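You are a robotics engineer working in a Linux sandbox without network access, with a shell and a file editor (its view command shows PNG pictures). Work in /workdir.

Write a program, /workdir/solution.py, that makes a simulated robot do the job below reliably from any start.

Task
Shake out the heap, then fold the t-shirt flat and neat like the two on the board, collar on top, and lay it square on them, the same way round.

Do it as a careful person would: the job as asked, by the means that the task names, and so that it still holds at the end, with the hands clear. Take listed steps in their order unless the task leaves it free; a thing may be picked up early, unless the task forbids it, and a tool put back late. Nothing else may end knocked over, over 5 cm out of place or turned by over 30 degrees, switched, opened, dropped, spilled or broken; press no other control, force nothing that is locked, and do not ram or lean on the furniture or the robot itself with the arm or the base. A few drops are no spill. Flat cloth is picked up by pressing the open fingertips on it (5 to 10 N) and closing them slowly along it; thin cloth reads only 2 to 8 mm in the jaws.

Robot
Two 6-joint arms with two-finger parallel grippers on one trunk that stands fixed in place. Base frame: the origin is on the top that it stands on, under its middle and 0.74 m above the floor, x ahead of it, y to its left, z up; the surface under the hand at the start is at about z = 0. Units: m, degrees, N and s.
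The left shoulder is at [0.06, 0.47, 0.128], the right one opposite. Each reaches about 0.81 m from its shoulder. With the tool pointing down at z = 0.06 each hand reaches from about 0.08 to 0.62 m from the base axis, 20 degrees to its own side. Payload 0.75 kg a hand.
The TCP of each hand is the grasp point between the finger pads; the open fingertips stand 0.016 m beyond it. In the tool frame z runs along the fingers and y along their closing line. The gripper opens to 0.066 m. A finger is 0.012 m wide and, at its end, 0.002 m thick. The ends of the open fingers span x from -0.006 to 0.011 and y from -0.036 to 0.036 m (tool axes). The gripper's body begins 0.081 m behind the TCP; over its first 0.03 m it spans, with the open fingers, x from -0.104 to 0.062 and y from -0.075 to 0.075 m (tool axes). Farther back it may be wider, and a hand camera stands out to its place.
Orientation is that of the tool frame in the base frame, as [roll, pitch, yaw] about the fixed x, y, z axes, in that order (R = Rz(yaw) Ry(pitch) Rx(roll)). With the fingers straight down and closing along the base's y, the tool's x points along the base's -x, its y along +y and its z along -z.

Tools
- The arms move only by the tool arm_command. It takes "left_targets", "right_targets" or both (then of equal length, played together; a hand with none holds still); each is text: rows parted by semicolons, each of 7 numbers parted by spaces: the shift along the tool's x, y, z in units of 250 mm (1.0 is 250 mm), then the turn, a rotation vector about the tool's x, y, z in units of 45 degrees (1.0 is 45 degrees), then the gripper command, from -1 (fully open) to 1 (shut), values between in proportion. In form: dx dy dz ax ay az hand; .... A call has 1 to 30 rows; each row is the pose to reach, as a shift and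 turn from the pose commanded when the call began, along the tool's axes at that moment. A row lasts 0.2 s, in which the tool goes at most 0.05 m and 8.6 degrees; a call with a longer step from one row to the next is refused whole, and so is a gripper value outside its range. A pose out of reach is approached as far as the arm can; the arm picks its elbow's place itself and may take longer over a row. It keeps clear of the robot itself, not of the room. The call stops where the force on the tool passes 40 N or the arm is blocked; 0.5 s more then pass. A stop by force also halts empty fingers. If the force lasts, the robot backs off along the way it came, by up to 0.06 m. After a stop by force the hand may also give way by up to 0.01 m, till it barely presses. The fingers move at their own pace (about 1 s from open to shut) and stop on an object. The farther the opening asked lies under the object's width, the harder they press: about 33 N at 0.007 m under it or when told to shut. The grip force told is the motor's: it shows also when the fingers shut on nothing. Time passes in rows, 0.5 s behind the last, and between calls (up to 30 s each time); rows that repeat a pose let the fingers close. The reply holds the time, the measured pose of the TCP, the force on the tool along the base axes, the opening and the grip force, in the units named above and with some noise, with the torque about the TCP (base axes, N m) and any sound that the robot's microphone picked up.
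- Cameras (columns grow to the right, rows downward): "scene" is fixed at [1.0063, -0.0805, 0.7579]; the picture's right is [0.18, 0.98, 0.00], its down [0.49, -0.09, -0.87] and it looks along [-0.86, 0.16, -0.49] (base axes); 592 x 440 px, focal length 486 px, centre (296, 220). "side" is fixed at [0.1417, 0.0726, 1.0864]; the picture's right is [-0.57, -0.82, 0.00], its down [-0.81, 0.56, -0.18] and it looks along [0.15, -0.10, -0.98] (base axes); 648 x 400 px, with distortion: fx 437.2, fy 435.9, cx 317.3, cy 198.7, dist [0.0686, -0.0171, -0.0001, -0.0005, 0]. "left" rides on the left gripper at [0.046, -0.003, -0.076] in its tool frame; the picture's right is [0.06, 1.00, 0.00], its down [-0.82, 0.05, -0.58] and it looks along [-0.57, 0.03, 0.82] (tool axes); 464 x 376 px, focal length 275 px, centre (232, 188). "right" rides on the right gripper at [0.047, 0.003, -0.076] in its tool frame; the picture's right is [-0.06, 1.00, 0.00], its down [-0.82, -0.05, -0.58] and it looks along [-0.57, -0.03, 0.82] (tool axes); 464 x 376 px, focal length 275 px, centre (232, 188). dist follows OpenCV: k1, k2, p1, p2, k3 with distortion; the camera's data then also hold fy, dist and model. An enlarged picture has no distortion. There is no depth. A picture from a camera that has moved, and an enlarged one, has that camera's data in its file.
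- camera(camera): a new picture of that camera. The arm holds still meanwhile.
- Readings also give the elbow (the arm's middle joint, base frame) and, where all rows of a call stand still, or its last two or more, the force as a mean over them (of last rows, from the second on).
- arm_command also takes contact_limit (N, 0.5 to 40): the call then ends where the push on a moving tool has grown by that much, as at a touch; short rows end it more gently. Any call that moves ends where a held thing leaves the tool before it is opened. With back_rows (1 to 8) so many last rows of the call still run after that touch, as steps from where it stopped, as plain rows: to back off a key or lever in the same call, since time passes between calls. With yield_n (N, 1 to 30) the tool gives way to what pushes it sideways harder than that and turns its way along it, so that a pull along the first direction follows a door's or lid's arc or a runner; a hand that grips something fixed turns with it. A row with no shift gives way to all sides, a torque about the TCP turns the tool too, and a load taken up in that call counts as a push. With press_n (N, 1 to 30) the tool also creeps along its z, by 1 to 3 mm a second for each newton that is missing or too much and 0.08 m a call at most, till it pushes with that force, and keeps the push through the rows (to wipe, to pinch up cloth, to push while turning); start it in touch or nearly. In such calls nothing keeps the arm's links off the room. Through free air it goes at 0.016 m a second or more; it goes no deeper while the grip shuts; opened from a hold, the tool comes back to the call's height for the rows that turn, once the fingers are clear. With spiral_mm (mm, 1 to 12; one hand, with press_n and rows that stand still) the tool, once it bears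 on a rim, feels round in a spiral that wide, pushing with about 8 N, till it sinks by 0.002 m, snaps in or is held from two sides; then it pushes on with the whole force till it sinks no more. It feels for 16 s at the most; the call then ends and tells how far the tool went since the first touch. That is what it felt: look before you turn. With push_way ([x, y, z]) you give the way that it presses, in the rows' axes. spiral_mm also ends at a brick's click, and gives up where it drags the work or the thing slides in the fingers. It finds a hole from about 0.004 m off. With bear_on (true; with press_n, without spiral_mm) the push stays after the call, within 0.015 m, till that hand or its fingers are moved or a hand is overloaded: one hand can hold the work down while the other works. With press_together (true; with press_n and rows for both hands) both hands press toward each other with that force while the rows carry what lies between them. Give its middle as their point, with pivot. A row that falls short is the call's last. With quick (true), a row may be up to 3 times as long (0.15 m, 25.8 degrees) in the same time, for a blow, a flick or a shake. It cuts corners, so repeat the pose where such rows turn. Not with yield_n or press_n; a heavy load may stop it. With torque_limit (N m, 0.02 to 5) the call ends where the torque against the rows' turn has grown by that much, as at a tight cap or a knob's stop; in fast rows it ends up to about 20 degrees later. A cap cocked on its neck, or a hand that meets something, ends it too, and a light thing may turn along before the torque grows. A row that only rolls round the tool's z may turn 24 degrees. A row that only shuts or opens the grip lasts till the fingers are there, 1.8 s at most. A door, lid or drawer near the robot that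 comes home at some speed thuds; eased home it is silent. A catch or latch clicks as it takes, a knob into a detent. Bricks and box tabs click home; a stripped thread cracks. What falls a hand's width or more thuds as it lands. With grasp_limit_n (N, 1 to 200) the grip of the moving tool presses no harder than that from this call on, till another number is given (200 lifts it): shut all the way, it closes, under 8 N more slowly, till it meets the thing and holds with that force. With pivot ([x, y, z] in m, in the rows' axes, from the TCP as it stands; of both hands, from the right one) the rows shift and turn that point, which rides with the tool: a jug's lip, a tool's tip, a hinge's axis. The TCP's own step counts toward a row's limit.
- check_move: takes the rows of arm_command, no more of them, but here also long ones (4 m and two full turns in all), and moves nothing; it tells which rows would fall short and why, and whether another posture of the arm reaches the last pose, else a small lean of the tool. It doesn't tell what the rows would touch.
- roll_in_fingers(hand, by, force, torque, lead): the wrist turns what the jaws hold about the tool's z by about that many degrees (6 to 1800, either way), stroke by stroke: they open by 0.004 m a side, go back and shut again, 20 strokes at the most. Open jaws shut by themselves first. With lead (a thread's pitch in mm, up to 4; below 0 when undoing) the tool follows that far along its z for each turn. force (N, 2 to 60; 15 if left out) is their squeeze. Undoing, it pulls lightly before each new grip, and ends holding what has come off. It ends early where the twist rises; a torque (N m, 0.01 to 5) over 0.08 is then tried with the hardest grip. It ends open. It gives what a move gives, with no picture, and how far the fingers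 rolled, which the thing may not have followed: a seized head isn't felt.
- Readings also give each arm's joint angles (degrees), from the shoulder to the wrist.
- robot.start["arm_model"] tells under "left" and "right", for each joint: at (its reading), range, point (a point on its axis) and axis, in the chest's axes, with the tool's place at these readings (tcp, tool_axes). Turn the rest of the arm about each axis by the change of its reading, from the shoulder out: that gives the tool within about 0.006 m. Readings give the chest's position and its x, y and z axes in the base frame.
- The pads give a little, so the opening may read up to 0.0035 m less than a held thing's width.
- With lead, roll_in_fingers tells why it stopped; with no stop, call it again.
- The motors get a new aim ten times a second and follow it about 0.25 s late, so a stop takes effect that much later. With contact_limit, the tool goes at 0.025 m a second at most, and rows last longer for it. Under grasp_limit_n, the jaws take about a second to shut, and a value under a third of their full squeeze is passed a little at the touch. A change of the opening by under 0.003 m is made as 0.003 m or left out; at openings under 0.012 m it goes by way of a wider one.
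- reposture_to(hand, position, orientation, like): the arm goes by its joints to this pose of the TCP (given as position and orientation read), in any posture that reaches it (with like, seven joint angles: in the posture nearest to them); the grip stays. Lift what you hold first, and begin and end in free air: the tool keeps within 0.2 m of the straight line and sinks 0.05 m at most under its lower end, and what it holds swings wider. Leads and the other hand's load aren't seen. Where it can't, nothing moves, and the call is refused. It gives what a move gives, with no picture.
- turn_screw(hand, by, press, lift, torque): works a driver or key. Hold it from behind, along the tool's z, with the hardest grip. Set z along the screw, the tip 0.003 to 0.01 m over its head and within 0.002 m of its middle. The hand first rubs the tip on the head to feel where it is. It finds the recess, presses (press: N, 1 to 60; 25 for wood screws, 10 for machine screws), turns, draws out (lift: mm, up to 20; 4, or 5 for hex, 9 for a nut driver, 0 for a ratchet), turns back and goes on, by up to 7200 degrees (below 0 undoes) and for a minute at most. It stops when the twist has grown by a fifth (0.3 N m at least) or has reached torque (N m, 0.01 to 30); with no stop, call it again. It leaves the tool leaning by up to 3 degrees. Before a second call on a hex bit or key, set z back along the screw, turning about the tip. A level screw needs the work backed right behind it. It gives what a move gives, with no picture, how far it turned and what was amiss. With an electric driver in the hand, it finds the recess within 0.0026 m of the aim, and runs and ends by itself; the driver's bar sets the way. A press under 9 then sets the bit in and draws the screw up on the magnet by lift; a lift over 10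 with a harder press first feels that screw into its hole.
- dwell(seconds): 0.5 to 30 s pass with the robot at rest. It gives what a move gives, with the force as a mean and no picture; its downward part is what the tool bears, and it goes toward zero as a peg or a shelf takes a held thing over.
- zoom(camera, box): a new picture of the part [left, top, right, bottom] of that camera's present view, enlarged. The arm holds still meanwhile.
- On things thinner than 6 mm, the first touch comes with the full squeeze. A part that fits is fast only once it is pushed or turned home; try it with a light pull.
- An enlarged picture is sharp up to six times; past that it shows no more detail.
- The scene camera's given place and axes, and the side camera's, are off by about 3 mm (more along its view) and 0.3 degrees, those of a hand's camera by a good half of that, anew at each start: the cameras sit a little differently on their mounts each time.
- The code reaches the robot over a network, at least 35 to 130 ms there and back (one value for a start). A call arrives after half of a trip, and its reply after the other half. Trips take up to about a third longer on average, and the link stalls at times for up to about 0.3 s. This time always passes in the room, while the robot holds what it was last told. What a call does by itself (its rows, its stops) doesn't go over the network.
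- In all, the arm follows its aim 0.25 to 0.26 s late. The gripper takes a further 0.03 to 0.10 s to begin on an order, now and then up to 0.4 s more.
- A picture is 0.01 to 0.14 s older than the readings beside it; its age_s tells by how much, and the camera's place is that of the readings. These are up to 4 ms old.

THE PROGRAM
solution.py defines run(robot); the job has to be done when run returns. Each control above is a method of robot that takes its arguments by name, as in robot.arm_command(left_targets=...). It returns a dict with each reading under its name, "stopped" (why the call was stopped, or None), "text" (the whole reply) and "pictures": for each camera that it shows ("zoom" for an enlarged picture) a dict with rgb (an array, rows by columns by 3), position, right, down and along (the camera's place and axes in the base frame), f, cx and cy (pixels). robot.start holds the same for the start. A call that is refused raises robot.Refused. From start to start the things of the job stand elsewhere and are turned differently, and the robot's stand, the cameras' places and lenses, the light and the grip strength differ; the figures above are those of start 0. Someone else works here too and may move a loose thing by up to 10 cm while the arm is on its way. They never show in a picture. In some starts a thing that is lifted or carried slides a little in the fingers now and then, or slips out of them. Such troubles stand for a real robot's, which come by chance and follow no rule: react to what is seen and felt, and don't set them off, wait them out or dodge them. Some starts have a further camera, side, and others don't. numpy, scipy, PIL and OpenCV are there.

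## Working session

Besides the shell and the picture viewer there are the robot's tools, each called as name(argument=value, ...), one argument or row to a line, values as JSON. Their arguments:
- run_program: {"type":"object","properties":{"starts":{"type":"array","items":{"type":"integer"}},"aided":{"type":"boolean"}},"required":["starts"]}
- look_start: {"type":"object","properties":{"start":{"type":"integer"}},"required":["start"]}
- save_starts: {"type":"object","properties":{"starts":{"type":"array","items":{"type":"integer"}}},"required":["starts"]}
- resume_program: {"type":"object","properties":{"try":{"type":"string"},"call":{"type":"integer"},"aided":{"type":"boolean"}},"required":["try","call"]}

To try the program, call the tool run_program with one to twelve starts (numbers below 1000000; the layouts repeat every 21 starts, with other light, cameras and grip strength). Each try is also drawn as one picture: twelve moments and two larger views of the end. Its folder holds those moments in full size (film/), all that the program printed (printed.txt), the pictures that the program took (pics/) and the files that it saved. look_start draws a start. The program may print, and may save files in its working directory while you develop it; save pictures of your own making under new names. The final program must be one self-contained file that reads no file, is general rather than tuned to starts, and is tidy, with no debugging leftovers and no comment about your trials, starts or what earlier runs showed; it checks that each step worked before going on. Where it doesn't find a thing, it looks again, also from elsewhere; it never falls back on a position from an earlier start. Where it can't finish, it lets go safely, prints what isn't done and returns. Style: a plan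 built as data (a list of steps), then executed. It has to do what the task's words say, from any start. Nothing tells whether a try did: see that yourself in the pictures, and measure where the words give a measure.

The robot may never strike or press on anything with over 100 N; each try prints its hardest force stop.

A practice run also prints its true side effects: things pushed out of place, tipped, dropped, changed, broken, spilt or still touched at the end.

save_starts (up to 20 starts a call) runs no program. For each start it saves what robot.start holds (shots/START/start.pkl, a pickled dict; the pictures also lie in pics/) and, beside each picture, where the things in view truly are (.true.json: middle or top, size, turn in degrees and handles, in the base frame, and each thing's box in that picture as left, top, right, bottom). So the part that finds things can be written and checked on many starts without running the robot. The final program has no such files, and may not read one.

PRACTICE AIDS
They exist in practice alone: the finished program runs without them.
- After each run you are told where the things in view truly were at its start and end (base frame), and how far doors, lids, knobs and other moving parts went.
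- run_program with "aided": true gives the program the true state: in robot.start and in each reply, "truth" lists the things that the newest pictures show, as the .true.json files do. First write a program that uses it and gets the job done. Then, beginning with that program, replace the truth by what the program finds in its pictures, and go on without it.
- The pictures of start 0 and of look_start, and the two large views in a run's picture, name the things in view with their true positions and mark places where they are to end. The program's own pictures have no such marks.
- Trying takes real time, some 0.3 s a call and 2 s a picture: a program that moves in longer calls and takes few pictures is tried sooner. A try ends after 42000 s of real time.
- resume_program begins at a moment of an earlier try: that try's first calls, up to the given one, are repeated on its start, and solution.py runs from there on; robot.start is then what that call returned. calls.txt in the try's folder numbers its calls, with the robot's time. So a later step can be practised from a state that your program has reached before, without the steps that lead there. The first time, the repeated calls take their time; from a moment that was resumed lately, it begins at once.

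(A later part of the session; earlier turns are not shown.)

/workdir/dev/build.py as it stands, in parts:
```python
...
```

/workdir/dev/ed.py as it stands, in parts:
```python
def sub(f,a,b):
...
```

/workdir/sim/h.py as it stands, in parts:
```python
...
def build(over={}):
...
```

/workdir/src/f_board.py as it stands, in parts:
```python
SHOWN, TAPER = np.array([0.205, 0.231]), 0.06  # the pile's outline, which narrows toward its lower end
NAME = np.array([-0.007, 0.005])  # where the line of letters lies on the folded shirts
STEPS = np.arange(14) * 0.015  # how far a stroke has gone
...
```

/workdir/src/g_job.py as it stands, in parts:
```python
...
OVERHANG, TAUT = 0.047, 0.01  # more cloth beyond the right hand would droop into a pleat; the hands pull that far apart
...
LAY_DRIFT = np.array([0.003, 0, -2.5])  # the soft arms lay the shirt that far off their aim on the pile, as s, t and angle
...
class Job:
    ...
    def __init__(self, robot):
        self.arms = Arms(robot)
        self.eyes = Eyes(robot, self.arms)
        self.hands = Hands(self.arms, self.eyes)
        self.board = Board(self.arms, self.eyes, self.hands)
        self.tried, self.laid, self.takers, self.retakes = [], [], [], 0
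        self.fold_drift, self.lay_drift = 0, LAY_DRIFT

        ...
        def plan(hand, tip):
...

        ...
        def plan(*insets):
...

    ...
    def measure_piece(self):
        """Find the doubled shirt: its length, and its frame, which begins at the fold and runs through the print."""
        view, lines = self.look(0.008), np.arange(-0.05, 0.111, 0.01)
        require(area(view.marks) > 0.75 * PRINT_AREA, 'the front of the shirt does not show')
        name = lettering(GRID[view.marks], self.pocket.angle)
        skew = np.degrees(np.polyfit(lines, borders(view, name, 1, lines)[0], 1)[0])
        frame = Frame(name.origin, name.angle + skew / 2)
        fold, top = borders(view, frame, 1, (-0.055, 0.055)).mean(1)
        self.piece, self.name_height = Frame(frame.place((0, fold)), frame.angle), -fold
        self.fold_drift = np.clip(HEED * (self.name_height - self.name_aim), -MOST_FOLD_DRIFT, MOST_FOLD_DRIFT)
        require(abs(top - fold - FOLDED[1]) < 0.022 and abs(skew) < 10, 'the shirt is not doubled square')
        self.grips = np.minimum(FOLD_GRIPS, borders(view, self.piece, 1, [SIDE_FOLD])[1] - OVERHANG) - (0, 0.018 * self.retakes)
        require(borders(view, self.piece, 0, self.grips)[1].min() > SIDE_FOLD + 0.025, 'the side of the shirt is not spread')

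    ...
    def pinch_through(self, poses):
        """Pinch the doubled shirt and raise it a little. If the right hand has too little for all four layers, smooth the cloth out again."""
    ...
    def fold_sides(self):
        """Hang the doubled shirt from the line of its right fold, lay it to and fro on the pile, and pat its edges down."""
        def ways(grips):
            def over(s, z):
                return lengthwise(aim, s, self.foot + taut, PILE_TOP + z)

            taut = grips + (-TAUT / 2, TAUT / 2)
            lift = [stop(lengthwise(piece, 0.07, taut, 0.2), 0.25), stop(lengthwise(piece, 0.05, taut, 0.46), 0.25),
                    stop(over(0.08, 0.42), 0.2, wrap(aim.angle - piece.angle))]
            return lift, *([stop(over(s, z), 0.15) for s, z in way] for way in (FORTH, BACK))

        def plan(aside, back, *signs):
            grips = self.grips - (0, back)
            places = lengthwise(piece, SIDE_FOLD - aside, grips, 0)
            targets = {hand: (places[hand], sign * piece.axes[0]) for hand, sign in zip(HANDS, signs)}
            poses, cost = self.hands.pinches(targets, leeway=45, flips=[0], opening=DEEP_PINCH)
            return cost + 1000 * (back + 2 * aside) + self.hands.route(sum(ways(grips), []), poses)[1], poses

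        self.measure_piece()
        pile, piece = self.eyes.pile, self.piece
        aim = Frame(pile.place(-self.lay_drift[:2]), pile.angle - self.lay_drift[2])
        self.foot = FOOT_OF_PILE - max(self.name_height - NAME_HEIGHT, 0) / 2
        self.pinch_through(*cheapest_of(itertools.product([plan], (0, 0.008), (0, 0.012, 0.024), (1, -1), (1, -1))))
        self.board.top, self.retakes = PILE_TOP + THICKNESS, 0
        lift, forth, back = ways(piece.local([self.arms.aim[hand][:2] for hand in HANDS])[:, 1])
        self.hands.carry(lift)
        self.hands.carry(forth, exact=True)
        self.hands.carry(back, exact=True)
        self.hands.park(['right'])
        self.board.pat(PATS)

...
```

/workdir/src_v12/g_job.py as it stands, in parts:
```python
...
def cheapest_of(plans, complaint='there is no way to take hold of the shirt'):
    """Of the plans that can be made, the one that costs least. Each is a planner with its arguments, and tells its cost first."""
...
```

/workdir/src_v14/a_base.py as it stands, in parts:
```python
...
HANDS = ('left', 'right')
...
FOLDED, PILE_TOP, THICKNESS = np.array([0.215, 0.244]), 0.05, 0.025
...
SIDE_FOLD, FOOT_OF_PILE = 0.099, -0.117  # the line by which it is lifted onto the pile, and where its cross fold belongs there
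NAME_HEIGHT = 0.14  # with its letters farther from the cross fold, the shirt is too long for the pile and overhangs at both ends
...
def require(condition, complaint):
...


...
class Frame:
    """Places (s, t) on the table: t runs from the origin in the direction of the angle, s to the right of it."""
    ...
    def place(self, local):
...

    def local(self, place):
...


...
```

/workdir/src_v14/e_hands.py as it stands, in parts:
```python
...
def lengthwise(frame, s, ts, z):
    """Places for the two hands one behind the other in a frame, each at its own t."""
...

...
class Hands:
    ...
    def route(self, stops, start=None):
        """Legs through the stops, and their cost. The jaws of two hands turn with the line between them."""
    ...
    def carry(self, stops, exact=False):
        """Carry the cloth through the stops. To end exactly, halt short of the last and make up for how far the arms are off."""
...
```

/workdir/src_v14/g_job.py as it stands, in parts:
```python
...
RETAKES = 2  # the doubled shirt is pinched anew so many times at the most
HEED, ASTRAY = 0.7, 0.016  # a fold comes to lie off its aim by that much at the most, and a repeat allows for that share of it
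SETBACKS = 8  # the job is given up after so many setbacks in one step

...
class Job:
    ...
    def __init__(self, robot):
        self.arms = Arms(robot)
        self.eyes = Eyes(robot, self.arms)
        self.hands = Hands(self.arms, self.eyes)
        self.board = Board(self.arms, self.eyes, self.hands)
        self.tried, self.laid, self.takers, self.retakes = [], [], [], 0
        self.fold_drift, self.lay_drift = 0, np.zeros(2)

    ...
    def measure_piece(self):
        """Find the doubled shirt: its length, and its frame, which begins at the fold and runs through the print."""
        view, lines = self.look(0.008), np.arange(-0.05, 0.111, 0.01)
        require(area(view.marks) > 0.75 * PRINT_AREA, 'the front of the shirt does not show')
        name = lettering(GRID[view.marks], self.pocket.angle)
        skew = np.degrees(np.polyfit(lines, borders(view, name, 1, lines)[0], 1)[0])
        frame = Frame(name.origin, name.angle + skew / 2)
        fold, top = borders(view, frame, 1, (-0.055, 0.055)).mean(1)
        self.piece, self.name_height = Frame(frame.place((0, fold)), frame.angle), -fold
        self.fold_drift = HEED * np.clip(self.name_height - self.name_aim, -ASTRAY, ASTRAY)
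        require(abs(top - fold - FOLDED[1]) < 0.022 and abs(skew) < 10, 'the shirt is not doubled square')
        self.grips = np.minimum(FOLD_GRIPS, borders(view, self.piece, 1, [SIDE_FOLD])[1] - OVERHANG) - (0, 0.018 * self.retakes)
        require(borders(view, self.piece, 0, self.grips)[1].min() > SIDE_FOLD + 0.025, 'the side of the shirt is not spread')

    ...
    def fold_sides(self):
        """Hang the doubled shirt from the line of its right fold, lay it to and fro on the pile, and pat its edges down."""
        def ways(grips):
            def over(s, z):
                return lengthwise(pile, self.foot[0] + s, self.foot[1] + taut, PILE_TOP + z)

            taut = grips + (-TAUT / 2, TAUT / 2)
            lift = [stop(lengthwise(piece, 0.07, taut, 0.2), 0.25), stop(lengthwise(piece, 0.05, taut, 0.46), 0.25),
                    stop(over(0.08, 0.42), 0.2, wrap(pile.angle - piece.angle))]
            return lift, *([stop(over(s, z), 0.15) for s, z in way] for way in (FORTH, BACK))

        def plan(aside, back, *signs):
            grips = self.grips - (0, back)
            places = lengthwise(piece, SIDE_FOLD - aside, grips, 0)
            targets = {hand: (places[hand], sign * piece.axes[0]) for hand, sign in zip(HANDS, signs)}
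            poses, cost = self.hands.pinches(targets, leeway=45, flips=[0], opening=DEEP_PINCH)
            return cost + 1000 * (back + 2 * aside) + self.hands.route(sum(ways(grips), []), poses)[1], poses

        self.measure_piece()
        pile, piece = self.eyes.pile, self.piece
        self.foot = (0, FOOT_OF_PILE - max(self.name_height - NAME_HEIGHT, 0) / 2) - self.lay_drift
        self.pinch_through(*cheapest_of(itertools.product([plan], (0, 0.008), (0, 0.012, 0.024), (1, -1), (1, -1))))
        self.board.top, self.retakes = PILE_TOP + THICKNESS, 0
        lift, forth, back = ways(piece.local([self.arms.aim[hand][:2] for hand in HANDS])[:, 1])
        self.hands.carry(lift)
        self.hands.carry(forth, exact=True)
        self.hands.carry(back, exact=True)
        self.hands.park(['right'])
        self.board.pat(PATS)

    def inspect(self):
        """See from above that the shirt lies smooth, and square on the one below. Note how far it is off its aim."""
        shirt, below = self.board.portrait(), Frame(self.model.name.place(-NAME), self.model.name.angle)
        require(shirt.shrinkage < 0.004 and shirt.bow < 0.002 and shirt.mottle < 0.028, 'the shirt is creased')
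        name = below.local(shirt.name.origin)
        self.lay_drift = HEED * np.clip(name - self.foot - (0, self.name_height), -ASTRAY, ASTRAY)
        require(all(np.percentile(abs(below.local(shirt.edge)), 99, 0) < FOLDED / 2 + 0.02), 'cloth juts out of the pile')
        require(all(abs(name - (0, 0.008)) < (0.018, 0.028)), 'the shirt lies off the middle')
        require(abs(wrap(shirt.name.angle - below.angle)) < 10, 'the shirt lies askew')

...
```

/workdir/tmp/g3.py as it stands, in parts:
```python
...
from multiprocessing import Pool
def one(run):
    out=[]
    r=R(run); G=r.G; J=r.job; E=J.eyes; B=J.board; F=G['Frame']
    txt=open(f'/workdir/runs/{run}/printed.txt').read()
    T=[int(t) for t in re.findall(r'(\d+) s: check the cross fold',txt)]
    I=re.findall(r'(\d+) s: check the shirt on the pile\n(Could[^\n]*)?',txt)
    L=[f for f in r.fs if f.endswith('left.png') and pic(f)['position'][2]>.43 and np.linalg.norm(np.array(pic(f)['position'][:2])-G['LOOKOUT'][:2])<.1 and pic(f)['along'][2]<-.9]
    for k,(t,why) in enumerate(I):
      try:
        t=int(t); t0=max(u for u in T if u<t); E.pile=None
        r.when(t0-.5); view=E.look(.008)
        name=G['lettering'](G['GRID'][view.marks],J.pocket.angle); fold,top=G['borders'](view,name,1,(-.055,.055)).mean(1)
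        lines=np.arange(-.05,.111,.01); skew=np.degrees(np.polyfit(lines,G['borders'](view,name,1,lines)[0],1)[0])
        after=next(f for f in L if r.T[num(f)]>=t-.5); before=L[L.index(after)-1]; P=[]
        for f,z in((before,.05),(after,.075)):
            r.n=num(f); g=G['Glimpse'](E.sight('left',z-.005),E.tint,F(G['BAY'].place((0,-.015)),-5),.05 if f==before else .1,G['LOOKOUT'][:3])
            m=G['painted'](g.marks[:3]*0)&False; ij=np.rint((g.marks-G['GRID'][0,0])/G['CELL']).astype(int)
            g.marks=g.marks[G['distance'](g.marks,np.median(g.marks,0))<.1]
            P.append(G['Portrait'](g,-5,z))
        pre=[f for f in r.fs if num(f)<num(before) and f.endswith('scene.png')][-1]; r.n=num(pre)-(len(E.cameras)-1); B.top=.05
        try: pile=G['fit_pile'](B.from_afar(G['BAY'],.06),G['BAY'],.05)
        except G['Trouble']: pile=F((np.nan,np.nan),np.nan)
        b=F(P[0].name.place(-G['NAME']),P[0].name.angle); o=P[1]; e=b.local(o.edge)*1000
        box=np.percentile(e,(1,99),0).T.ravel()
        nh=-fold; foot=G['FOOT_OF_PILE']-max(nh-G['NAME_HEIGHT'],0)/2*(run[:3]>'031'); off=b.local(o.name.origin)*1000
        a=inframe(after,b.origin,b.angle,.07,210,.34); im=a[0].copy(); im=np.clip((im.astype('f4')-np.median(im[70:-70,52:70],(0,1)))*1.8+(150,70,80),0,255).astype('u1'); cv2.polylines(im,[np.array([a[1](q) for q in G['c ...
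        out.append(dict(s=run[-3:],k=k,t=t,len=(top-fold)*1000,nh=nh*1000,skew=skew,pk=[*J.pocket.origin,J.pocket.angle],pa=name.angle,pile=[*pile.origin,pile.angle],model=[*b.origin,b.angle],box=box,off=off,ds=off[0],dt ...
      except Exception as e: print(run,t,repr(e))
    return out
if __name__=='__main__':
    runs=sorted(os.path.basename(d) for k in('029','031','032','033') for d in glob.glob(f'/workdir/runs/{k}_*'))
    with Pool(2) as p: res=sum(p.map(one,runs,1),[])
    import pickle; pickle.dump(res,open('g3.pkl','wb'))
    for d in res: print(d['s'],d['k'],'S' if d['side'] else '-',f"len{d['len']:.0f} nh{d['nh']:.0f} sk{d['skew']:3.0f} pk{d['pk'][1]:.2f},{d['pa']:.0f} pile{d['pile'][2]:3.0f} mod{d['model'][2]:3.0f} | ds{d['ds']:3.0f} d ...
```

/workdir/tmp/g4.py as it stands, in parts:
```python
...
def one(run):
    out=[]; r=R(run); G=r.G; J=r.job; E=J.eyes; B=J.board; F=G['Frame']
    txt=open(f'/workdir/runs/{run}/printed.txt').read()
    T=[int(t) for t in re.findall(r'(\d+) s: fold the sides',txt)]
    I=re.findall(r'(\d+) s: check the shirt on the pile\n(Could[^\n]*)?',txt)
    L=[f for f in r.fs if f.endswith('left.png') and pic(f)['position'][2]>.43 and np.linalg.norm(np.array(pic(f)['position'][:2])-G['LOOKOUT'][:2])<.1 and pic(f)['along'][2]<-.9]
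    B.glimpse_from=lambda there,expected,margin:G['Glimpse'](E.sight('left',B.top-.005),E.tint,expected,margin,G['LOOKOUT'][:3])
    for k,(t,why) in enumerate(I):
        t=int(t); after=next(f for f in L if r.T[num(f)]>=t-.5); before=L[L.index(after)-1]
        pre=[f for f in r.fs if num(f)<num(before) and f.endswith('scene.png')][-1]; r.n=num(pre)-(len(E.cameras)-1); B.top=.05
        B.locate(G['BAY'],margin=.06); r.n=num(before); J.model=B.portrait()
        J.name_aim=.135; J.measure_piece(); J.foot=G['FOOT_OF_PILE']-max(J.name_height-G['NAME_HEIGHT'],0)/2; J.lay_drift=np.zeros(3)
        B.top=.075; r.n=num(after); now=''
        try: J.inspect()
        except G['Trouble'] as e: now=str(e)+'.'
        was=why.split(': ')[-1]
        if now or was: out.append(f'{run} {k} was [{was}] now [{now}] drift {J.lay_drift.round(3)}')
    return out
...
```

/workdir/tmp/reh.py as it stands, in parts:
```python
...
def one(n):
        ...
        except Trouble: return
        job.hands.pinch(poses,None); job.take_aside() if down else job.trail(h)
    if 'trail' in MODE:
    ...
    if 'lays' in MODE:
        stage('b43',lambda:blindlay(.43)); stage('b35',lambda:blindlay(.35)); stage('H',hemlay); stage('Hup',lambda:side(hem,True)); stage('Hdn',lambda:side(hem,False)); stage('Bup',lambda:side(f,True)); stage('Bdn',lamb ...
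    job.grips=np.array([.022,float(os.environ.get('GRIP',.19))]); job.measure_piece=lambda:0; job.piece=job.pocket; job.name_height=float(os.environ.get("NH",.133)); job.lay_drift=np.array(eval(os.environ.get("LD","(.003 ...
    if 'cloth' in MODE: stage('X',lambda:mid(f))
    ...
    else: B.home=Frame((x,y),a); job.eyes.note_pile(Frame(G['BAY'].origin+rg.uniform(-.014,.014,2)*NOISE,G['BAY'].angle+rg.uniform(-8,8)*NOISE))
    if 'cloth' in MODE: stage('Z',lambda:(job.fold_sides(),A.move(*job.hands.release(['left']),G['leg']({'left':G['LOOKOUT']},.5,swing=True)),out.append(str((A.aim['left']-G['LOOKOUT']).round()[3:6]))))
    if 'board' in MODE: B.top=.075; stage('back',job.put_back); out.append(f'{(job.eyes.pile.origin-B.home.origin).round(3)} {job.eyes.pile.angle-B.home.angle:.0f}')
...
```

```bash
cd /workdir; for LD in "(.003,0,-2.5)" "(.013,.018,-7)" "(-.013,.018,-7)" "(-.013,-.018,7)" "(.013,-.018,-7)"; do echo "LD $LD"; LD="$LD" MODE=cloth timeout 100 python tmp/reh.py 2>&1 | sed 's/| \[.*| Z/| Z/' | grep "FAIL\|Error\|Z -" | cut -c1-170; done
```

```text
LD (.003,0,-2.5)
1 X 24 | Z -0l:[pat, move][-0.08  0.11  0.12][  9  -2 -15]
5 X 9 | Z -0l:[pat, move][-0.07  0.11  0.12][  9  -2 -12]
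6 X 25 | Z -1l:[pat, move][-0.08  0.11  0.12][  9  -2 -13]
12 X 17 | Z -2r:[pinch, move][0.37 0.03 0.04][ 4 18 78]
16 X 20 | Z -1l:[pat, move][-0.08  0.1   0.12][ 17  -5 -17]
17 X 18 | Z -1r:[park, move][0.08 0.09 0.17][ 6  0 97]
19 X 14 | Z -0r:[park, move][0.09 0.09 0.17][ 6  0 87]
LD (.013,.018,-7)
0 X 25 | Z -1r:[park, move][0.08 0.11 0.17][12  0 87]
1 X 24 | Z -0l:[pat, move][-0.08  0.11  0.12][  9  -2 -15]
2 X 25 | Z -2r:[park, move][0.07 0.1  0.17][ 9  0 92]
4 X 11 | Z -1l:[pat, move][-0.07  0.1   0.13][ 16  -2 -30]
5 X 9 | Z -0l:[pat, move][-0.07  0.11  0.12][  9  -2 -12]
6 X 25 | Z -1l:[pat, move][-0.08  0.11  0.12][  9  -2 -13]
9 X 18 | Z -2r:[park, move][0.07 0.1  0.17][ 9  0 89]
12 X 17 | FAIL Z the shirt fold_sides/cheapest_of/require l[-0.13  0.3   0.25] 158/182 r23 r[0.02 0.32 0.25] -5/-5 r11
16 X 20 | Z -1l:[pat, move][-0.08  0.1   0.12][ 17  -5 -17]
LD (-.013,.018,-7)
1 X 24 | Z -0l:[pat, move][-0.08  0.11  0.12][  9  -2 -15]
5 X 9 | Z -0l:[pat, move][-0.07  0.11  0.12][  9  -2 -12]
6 X 25 | Z -1l:[pat, move][-0.08  0.11  0.12][  9  -2 -13]
10 X 7 | Z -1r:[park, move][0.06 0.09 0.17][ 6  0 77]
12 X 17 | Z -2r:[pinch, move][0.37 0.03 0.04][ 4 18 78]
16 X 20 | Z -1l:[pat, move][-0.08  0.1   0.12][ 17  -5 -17]
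20 X 1 | Z -1r:[park, move][0.08 0.07 0.17][ 3  0 90]
LD (-.013,-.018,7)
1 X 24 | Z -0l:[pat, move][-0.08  0.11  0.12][  9  -2 -15]
5 X 9 | Z -0l:[pat, move][-0.07  0.11  0.12][  9  -2 -12]
6 X 25 | Z -1l:[pat, move][-0.08  0.11  0.12][  9  -2 -13]
12 X 17 | Z -2r:[pinch, move][0.37 0.03 0.04][ 4 18 78]
16 X 20 | Z -1l:[pat, move][-0.08  0.1   0.12][ 17  -5 -17]
LD (.013,-.018,-7)
1 X 24 | Z -0l:[pat, move][-0.08  0.11  0.12][  9  -2 -15]
5 X 9 | Z -0l:[pat, move][-0.07  0.11  0.12][  9  -2 -12]
6 X 25 | Z -1l:[pat, move][-0.08  0.11  0.12][  9  -2 -13]
12 X 17 | FAIL Z the shirt fold_sides/cheapest_of/require l[-0.1   0.3   0.25] 175/175 r17 r[0.06 0.32 0.25] -5/-5 r13
16 X 20 | Z -1l:[pat, move][-0.08  0.1   0.12][ 17  -5 -17]
17 X 18 | Z -0r:[park, move][0.11 0.1  0.17][ 9  0 90]
```

```bash
cd /workdir; cat > tmp/e24.py <<'EOF'
from ed import *
sub(G,"""        def ways(grips):
            def over(s, z):""","""        def ways(grips, drift):
            def over(s, z):""")
sub(G,"""            taut = grips + (-TAUT / 2, TAUT / 2)
""","""            aim, taut = Frame(pile.place(-drift[:2]), pile.angle - drift[2]), grips + (-TAUT / 2, TAUT / 2)
""")
sub(G,"""        def plan(aside, back, *signs):
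            grips = self.grips - (0, back)
""","""        def plan(heeded, aside, back, *signs):
            grips, drift = self.grips - (0, back), heeded * self.lay_drift
""")
sub(G,"""            return cost + 1000 * (back + 2 * aside) + self.hands.route(sum(ways(grips), []), poses)[1], poses
""","""            cost += 60 * (not heeded) + 1000 * (back + 2 * aside)
            return cost + self.hands.route(sum(ways(grips, drift), []), poses)[1], poses, drift
""")
sub(G,"""        aim = Frame(pile.place(-self.lay_drift[:2]), pile.angle - self.lay_drift[2])
""","")
sub(G,"""        self.pinch_through(*cheapest_of(itertools.product([plan], (0, 0.008), (0, 0.012, 0.024), (1, -1), (1, -1))))
""","""        poses, self.lay_drift = cheapest_of(itertools.product([plan], (True, False), (0, 0.008), (0, 0.012, 0.024), (1, -1), (1, -1)))
        self.pinch_through(poses)
""")
sub(G,"for hand in HANDS])[:, 1])\n        self.hands.carry(lift)","for hand in HANDS])[:, 1], self.lay_drift)\n        self.hands.carry(lift)")
EOF
PYTHONPATH=dev python tmp/e24.py; grep -n "def fold_sides" -A48 src/g_job.py; grep -n "def cheapest_of" -A12 src/*.py
sed -i "s/out.append(str((A.aim\['left'\]-G\['LOOKOUT'\]).round()\[3:6\]))/out.append(str(job.lay_drift.round(3)))/" tmp/reh.py
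time (MODE=cloth python tmp/reh.py | sed 's/| \[.*| Z/&/' | cut -c1-110); LD="(.013,.018,-7)" MODE=cloth python tmp/reh.py 12 10| cut -c1-140
```

```text
286:    def fold_sides(self):
287-        """Hang the doubled shirt from the line of its right fold, lay it to and fro on the pile, and pat its edges down."""
288-        def ways(grips, drift):
289-            def over(s, z):
290-                return lengthwise(aim, s, self.foot + taut, PILE_TOP + z)
291-
292-            aim, taut = Frame(pile.place(-drift[:2]), pile.angle - drift[2]), grips + (-TAUT / 2, TAUT / 2)
293-            lift = [stop(lengthwise(piece, 0.07, taut, 0.2), 0.25), stop(lengthwise(piece, 0.05, taut, 0.46), 0.25),
294-                    stop(over(0.08, 0.42), 0.2, wrap(aim.angle - piece.angle))]
295-            return lift, *([stop(over(s, z), 0.15) for s, z in way] for way in (FORTH, BACK))
296-
297-        def plan(heeded, aside, back, *signs):
298-            grips, drift = self.grips - (0, back), heeded * self.lay_drift
299-            places = lengthwise(piece, SIDE_FOLD - aside, grips, 0)
300-            targets = {hand: (places[hand], sign * piece.axes[0]) for hand, sign in zip(HANDS, signs)}
301-            poses, cost = self.hands.pinches(targets, leeway=45, flips=[0], opening=DEEP_PINCH)
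302-            cost += 60 * (not heeded) + 1000 * (back + 2 * aside)
303-            return cost + self.hands.route(sum(ways(grips, drift), []), poses)[1], poses, drift
304-
305-        self.measure_piece()
306-        pile, piece = self.eyes.pile, self.piece
307-        self.foot = FOOT_OF_PILE - max(self.name_height - NAME_HEIGHT, 0) / 2
308-        poses, self.lay_drift = cheapest_of(itertools.product([plan], (True, False), (0, 0.008), (0, 0.012, 0.024), (1, -1), (1, -1)))
309-        self.pinch_through(poses)
310-        self.board.top, self.retakes = PILE_TOP + THICKNESS, 0
311-        lift, forth, back = ways(piece.local([self.arms.aim[hand][:2] for hand in HANDS])[:, 1], self.lay_drift)
312-        self.hands.carry(lift)
313-        self.hands.carry(forth, exact=True)
314-        self.hands.carry(back, exact=True)
315-        self.hands.park(['right'])
316-        self.board.pat(PATS)
317-
318-    def inspect(self):
319-        """See from above that the shirt lies smooth, and square on the one below. Note how far it is off its aim."""
320-        shirt, below = self.board.portrait(), Frame(self.model.name.place(-NAME), self.model.name.angle)
321-        name, turn = below.local(shirt.name.origin), wrap(shirt.name.angle - below.angle)
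322-        off = np.append(name - (0, self.foot + self.name_height), turn)
323-        self.lay_drift = np.clip(self.lay_drift + HEED * off, -MOST_LAY_DRIFT, MOST_LAY_DRIFT)
324-        require(shirt.shrinkage < 0.004 and shirt.bow < 0.0045 and shirt.mottle < 0.028, 'the shirt is creased')
325-        require(all(np.percentile(abs(below.local(shirt.edge)), 99, 0) < FOLDED / 2 + 0.02), 'cloth juts out of the pile')
326-        require(all(abs(name - (0, 0.008)) < (0.018, 0.028)), 'the shirt lies off the middle')
327-        require(abs(turn) < 10, 'the shirt lies askew')
328-
329-    def put_back(self):
330-        if self.board.is_away():
331-            self.board.bring(self.board.home, *LEEWAY)
332-
333-    def put_down(self):
334-        """If the shirt hangs from a hand, let it down onto the free table."""
src/a_base.py:61:def cheapest_of(plans, complaint='there is no way to take hold of the shirt'):
src/a_base.py-62-    """Of the plans that can be made, the one that costs least. Each is a planner with its arguments, and tells its cost first."""
src/a_base.py-63-    made = []
src/a_base.py-64-    for planner, *arguments in plans:
src/a_base.py-65-        with contextlib.suppress(Trouble):
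src/a_base.py-66-            made.append(planner(*arguments))
src/a_base.py-67-    require(made, complaint)
src/a_base.py-68-    return min(made, key=lambda plan: plan[0])[1:]
src/a_base.py-69-
src/a_base.py-70-
src/a_base.py-71-def unit(v):
src/a_base.py-72-    return np.asarray(v, float) / (np.linalg.norm(v, axis=-1, keepdims=True) + 1e-12)
src/a_base.py-73-
0 X 25 | [ 0.003  0.    -2.5  ] | Z 1
1 X 24 | [ 0.003  0.    -2.5  ] | Z -0l:[pat, move][-0.08  0.11  0.12][  9  -2 -15]
2 X 25 | [ 0.003  0.    -2.5  ] | Z 2
3 X 24 | [ 0.003  0.    -2.5  ] | Z 1
4 X 11 | [ 0.003  0.    -2.5  ] | Z 1
5 X 9 | [ 0.003  0.    -2.5  ] | Z -0l:[pat, move][-0.07  0.11  0.12][  9  -2 -12]
6 X 25 | [ 0.003  0.    -2.5  ] | Z -1l:[pat, move][-0.08  0.11  0.12][  9  -2 -13]
7 X 20 | [ 0.003  0.    -2.5  ] | Z 4
8 X 4 | [ 0.003  0.    -2.5  ] | Z 4
9 X 18 | [ 0.003  0.    -2.5  ] | Z 1
10 X 7 | [ 0.003  0.    -2.5  ] | Z 5
11 X 7 | [ 0.003  0.    -2.5  ] | Z 1
12 X 17 | [ 0.003  0.    -2.5  ] | Z -2r:[pinch, move][0.37 0.03 0.04][ 4 18 78]
13 X 9 | [ 0.003  0.    -2.5  ] | Z 0
14 X 25 | [ 0.003  0.    -2.5  ] | Z 5
15 X 26 | [ 0.003  0.    -2.5  ] | Z 5
16 X 20 | [ 0.003  0.    -2.5  ] | Z -1l:[pat, move][-0.08  0.1   0.12][ 17  -5 -17]
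17 X 18 | [ 0.003  0.    -2.5  ] | Z -1r:[park, move][0.08 0.09 0.17][ 6  0 97]
18 X 10 | [ 0.003  0.    -2.5  ] | Z 0
19 X 14 | [ 0.003  0.    -2.5  ] | Z -0r:[park, move][0.09 0.09 0.17][ 6  0 87]
20 X 1 | [ 0.003  0.    -2.5  ] | Z 2
12 X 17 | [ 0.  0. -0.] | Z -2r:[pinch, move][0.37 0.03 0.04][ 4 18 78]
10 X 7 | [ 0.013  0.018 -7.   ] | Z 1
real	1m35.155s
user	2m58.809s
sys	0m0.539s
```

```bash
cd /workdir/tmp; python - <<'EOF'
s=open('g3.py').read()
s=s.replace("out.append(dict(s=","out.append(dict(oa=[oang(b.local(p.edge)) for p in P],s=")
s=s.replace("def one(run):","""def oang(e):
    from scipy import optimize
    def m(v):
        c,n=np.cos(v[2]),np.sin(v[2]); q=(e-v[:2])@np.array([[c,-n],[n,c]]); return (abs(q)-v[3:5]).max(1)
    return np.degrees(optimize.least_squares(m,[0,0,0,.105,.12],loss='soft_l1',f_scale=.003).x[2])
def one(run):""")
s=s[:s.index("    for d in res: print")]+"""    A=np.array([[*d['oa'],d['turn']] for d in res]); print('model outline, new outline, new letters (in model-letters frame)',A.mean(0).round(1),A.std(0).round(1),np.corrcoef(A[:,1]-A[:,0],A[:,2])[0,1])
"""
s=s.replace("('029','031','032','033')","('031','032','033')").replace('g3.pkl','g5.pkl')
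open('g5.py','w').write(s)
EOF
python g5.py
```

```text
model outline, new outline, new letters (in model-letters frame) [-2.  -1.7 -2.5] [1.2 1.7 4.2] 0.48949586513393334
```

```bash
cd /workdir; cp src_v14/g_job.py src/g_job.py; cat > tmp/e25.py <<'EOF'
from ed import *
sub(G,"""HEED, ASTRAY = 0.7, 0.016  # a fold comes to lie off its aim by that much at the most, and a repeat allows for that share of it
""","""LAY_DRIFT = np.array([0.003, 0])  # the soft arms lay the shirt that far off their aim on the pile
HEED = 0.7  # a repeat allows for that share of what a fold was off, up to these limits
MOST_FOLD_DRIFT, MOST_LAY_DRIFT = 0.011, np.array([0.013, 0.018])
""")
sub(G,"self.fold_drift, self.lay_drift = 0, np.zeros(2)","self.fold_drift, self.lay_drift = 0, LAY_DRIFT")
sub(G,"self.fold_drift = HEED * np.clip(self.name_height - self.name_aim, -ASTRAY, ASTRAY)","self.fold_drift = np.clip(HEED * (self.name_height - self.name_aim), -MOST_FOLD_DRIFT, MOST_FOLD_DRIFT)")
sub(G,"return lengthwise(pile, self.foot[0] + s, self.foot[1] + taut, PILE_TOP + z)","return lengthwise(pile, s - self.lay_drift[0], self.foot + taut - self.lay_drift[1], PILE_TOP + z)")
sub(G,"self.foot = (0, FOOT_OF_PILE - max(self.name_height - NAME_HEIGHT, 0) / 2) - self.lay_drift","self.foot = FOOT_OF_PILE - max(self.name_height - NAME_HEIGHT, 0) / 2")
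sub(G,"Frame(self.model.name.place(-NAME), self.model.name.angle)","Frame(self.model.name.place(-NAME), self.model.name.angle - NAME_SLANT)")
sub(G,"""        require(shirt.shrinkage < 0.004 and shirt.bow < 0.002 and shirt.mottle < 0.028, 'the shirt is creased')
        name = below.local(shirt.name.origin)
        self.lay_drift = HEED * np.clip(name - self.foot - (0, self.name_height), -ASTRAY, ASTRAY)
""","""        name = below.local(shirt.name.origin)
        self.lay_drift = np.clip(self.lay_drift + HEED * (name - (0, self.foot + self.name_height)), -MOST_LAY_DRIFT, MOST_LAY_DRIFT)
        require(shirt.shrinkage < 0.004 and shirt.bow < 0.0045 and shirt.mottle < 0.028, 'the shirt is creased')
""")
sub(F,"NAME = np.array([-0.007, 0.005])  # where the line of letters lies on the folded shirts","NAME, NAME_SLANT = np.array([-0.007, 0.005]), 2  # where and how the line of letters lies on the folded shirts")
EOF
PYTHONPATH=dev python tmp/e25.py; sed -i 's/"LD","(.003,0,-2.5)"/"LD","(.003,0)"/' tmp/reh.py; sed -i 's/np.zeros(3)/np.zeros(2)/' tmp/g4.py
for LD in "(.013,.018)" "(.013,-.018)" "(-.013,-.018)"; do LD=$LD MODE=cloth python tmp/reh.py 12 10 20 18 | cut -c1-110; done; cd tmp; python g4.py 031 032 033
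```

```text
12 X 17 | [0.013 0.018] | Z -2r:[pinch, move][0.37 0.03 0.04][ 4 18 78]
10 X 7 | [0.013 0.018] | Z 6
20 X 1 | [0.013 0.018] | Z 2
18 X 10 | [0.013 0.018] | Z 0
12 X 17 | [ 0.013 -0.018] | Z -3r:[pinch_through, move][0.35 0.04 0.04][ 1  9 81]
10 X 7 | [ 0.013 -0.018] | Z 1
20 X 1 | [ 0.013 -0.018] | Z -0r:[park, move][0.1  0.08 0.17][ 6  0 94]
18 X 10 | [ 0.013 -0.018] | Z 0
12 X 17 | [-0.013 -0.018] | Z -2r:[pinch, move][0.37 0.03 0.04][ 4 18 78]
10 X 7 | [-0.013 -0.018] | Z -1r:[park, move][0.08 0.07 0.17][ 3  0 82]
20 X 1 | [-0.013 -0.018] | Z -1r:[park, move][0.1  0.06 0.17][ 0  0 94]
18 X 10 | [-0.013 -0.018] | Z -1r:[park, move][0.12 0.08 0.17][  6   0 102]
031_start316 0 was [the shirt is creased.] now [] drift [-0.004  0.001]
031_start334 0 was [the shirt lies off the middle.] now [the shirt lies off the middle.] drift [0.007 0.01 ]
031_start334 1 was [the shirt lies off the middle.] now [the shirt lies off the middle.] drift [0.01  0.011]
031_start334 2 was [cloth juts out of the pile.] now [the shirt is creased.] drift [0.002 0.013]
032_start348 0 was [cloth juts out of the pile.] now [cloth juts out of the pile.] drift [-0.004 -0.   ]
032_start349 0 was [] now [cloth juts out of the pile.] drift [-0.005  0.001]
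032_start351 0 was [cloth juts out of the pile.] now [cloth juts out of the pile.] drift [0.    0.006]
032_start351 1 was [cloth juts out of the pile.] now [cloth juts out of the pile.] drift [-0.004  0.009]
032_start354 0 was [] now [cloth juts out of the pile.] drift [-0.001 -0.009]
032_start356 0 was [the shirt is creased.] now [the shirt is creased.] drift [ 0.007 -0.006]
032_start356 1 was [the shirt is creased.] now [the shirt is creased.] drift [ 0.001 -0.006]
033_start353 0 was [the shirt is creased.] now [the shirt is creased.] drift [ 0.001 -0.004]
033_start353 1 was [cloth juts out of the pile.] now [] drift [ 0.001 -0.004]
033_start353 2 was [cloth juts out of the pile.] now [] drift [0.012 0.004]
033_start361 0 was [the shirt is creased.] now [the shirt is creased.] drift [0.002 0.018]
033_start361 1 was [the shirt is creased.] now [the shirt is creased.] drift [0.004 0.016]
033_start362 0 was [the shirt lies off the middle.] now [the shirt lies off the middle.] drift [0.004 0.014]
033_start366 0 was [the shirt is creased.] now [] drift [ 0.008 -0.012]
033_start366 1 was [the shirt is creased.] now [the shirt lies off the middle.] drift [ 0.013 -0.007]
```

```bash
cd /workdir; tail -15 solution.py | head -3; python dev/build.py final; python tmp/unused.py; rm -rf src_v15; cp -r src src_v15; cp solution.py hist/final_v15.py; diff hist/final_v14.py hist/final_v15.py
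cat >> solution.py <<'EOF'


# ---- practice only: end the try after so many minutes of real time
import time as _time
_run, _T0, CAP = run, _time.time(), 126
class TimeUp(BaseException): pass
class Capped:
    def __init__(s, robot): s.r, s.start, s.Refused = robot, robot.start, robot.Refused
    def __getattr__(s, name):
        def call(**k):
            if _time.time() - _T0 > CAP * 60: raise TimeUp()
            return getattr(s.r, name)(**k)
        return call
def run(robot):
    try: _run(Capped(robot))
    except TimeUp: print('TIME UP')
EOF
python -c "compile(open('solution.py').read(),'s','exec')"; MODE="board" python tmp/reh.py 3 17 | cut -c1-150; (cd tmp; python fx.py | tail -1)
```

```text
    while index < len(PLAN):
        name, step, fallback, latest = PLAN[index]
        print(f"{job.arms.reading['time_s']:.0f} s: {name}")
1607 lines
longest 168 False
914c914
< NAME = np.array([-0.007, 0.005])  # where the line of letters lies on the folded shirts
---
> NAME, NAME_SLANT = np.array([-0.007, 0.005]), 2  # where and how the line of letters lies on the folded shirts
934c934,936
<         self.marks = GRID[(depth_in(self.cloth) > 0.008) & (sight.light > -0.45) & (sight.strength < 0.2)]
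---
>         white = (depth_in(self.cloth) > 0.008) & (sight.light > -0.45) & (sight.strength < 0.2)
>         nearness = (0.05 + distance(GRID, expected.origin)) ** -2  # another print may lie right beside the pile
>         self.marks = GRID[white & largest(grown(white, 0.02), white * nearness)]
1223c1225,1227
< HEED, ASTRAY = 0.7, 0.016  # a fold comes to lie off its aim by that much at the most, and a repeat allows for that share of it
---
> LAY_DRIFT = np.array([0.003, 0])  # the soft arms lay the shirt that far off their aim on the pile
> HEED = 0.7  # a repeat allows for that share of what a fold was off, up to these limits
> MOST_FOLD_DRIFT, MOST_LAY_DRIFT = 0.011, np.array([0.013, 0.018])
1241c1245
<         self.fold_drift, self.lay_drift = 0, np.zeros(2)
---
>         self.fold_drift, self.lay_drift = 0, LAY_DRIFT
1467c1471
<         self.fold_drift = HEED * np.clip(self.name_height - self.name_aim, -ASTRAY, ASTRAY)
---
>         self.fold_drift = np.clip(HEED * (self.name_height - self.name_aim), -MOST_FOLD_DRIFT, MOST_FOLD_DRIFT)
1499c1503
<                 return lengthwise(pile, self.foot[0] + s, self.foot[1] + taut, PILE_TOP + z)
---
>                 return lengthwise(pile, s - self.lay_drift[0], self.foot + taut - self.lay_drift[1], PILE_TOP + z)
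1515c1519
<         self.foot = (0, FOOT_OF_PILE - max(self.name_height - NAME_HEIGHT, 0) / 2) - self.lay_drift
---
>         self.foot = FOOT_OF_PILE - max(self.name_height - NAME_HEIGHT, 0) / 2
1527,1528c1531
<         shirt, below = self.board.portrait(), Frame(self.model.name.place(-NAME), self.model.name.angle)
<         require(shirt.shrinkage < 0.004 and shirt.bow < 0.002 and shirt.mottle < 0.028, 'the shirt is creased')
---
>         shirt, below = self.board.portrait(), Frame(self.model.name.place(-NAME), self.model.name.angle - NAME_SLANT)
1530c1533,1534
<         self.lay_drift = HEED * np.clip(name - self.foot - (0, self.name_height), -ASTRAY, ASTRAY)
---
>         self.lay_drift = np.clip(self.lay_drift + HEED * (name - (0, self.foot + self.name_height)), -MOST_LAY_DRIFT, MOST_LAY_DRIFT)
>         require(shirt.shrinkage < 0.004 and shirt.bow < 0.0045 and shirt.mottle < 0.028, 'the shirt is creased')
3 fetch 8 x3 | back -34l:[stroke, move][0.09 0.23 0.01][-2 23 94] x4 | [ 0.007 -0.006] -10
17 fetch 7 x5 | back -34l:[stroke, move][0.08 0.24 0.01][-1 23 92] x4 | [-0.001  0.008] -12
tracked (-0.302,0.113,41)
```

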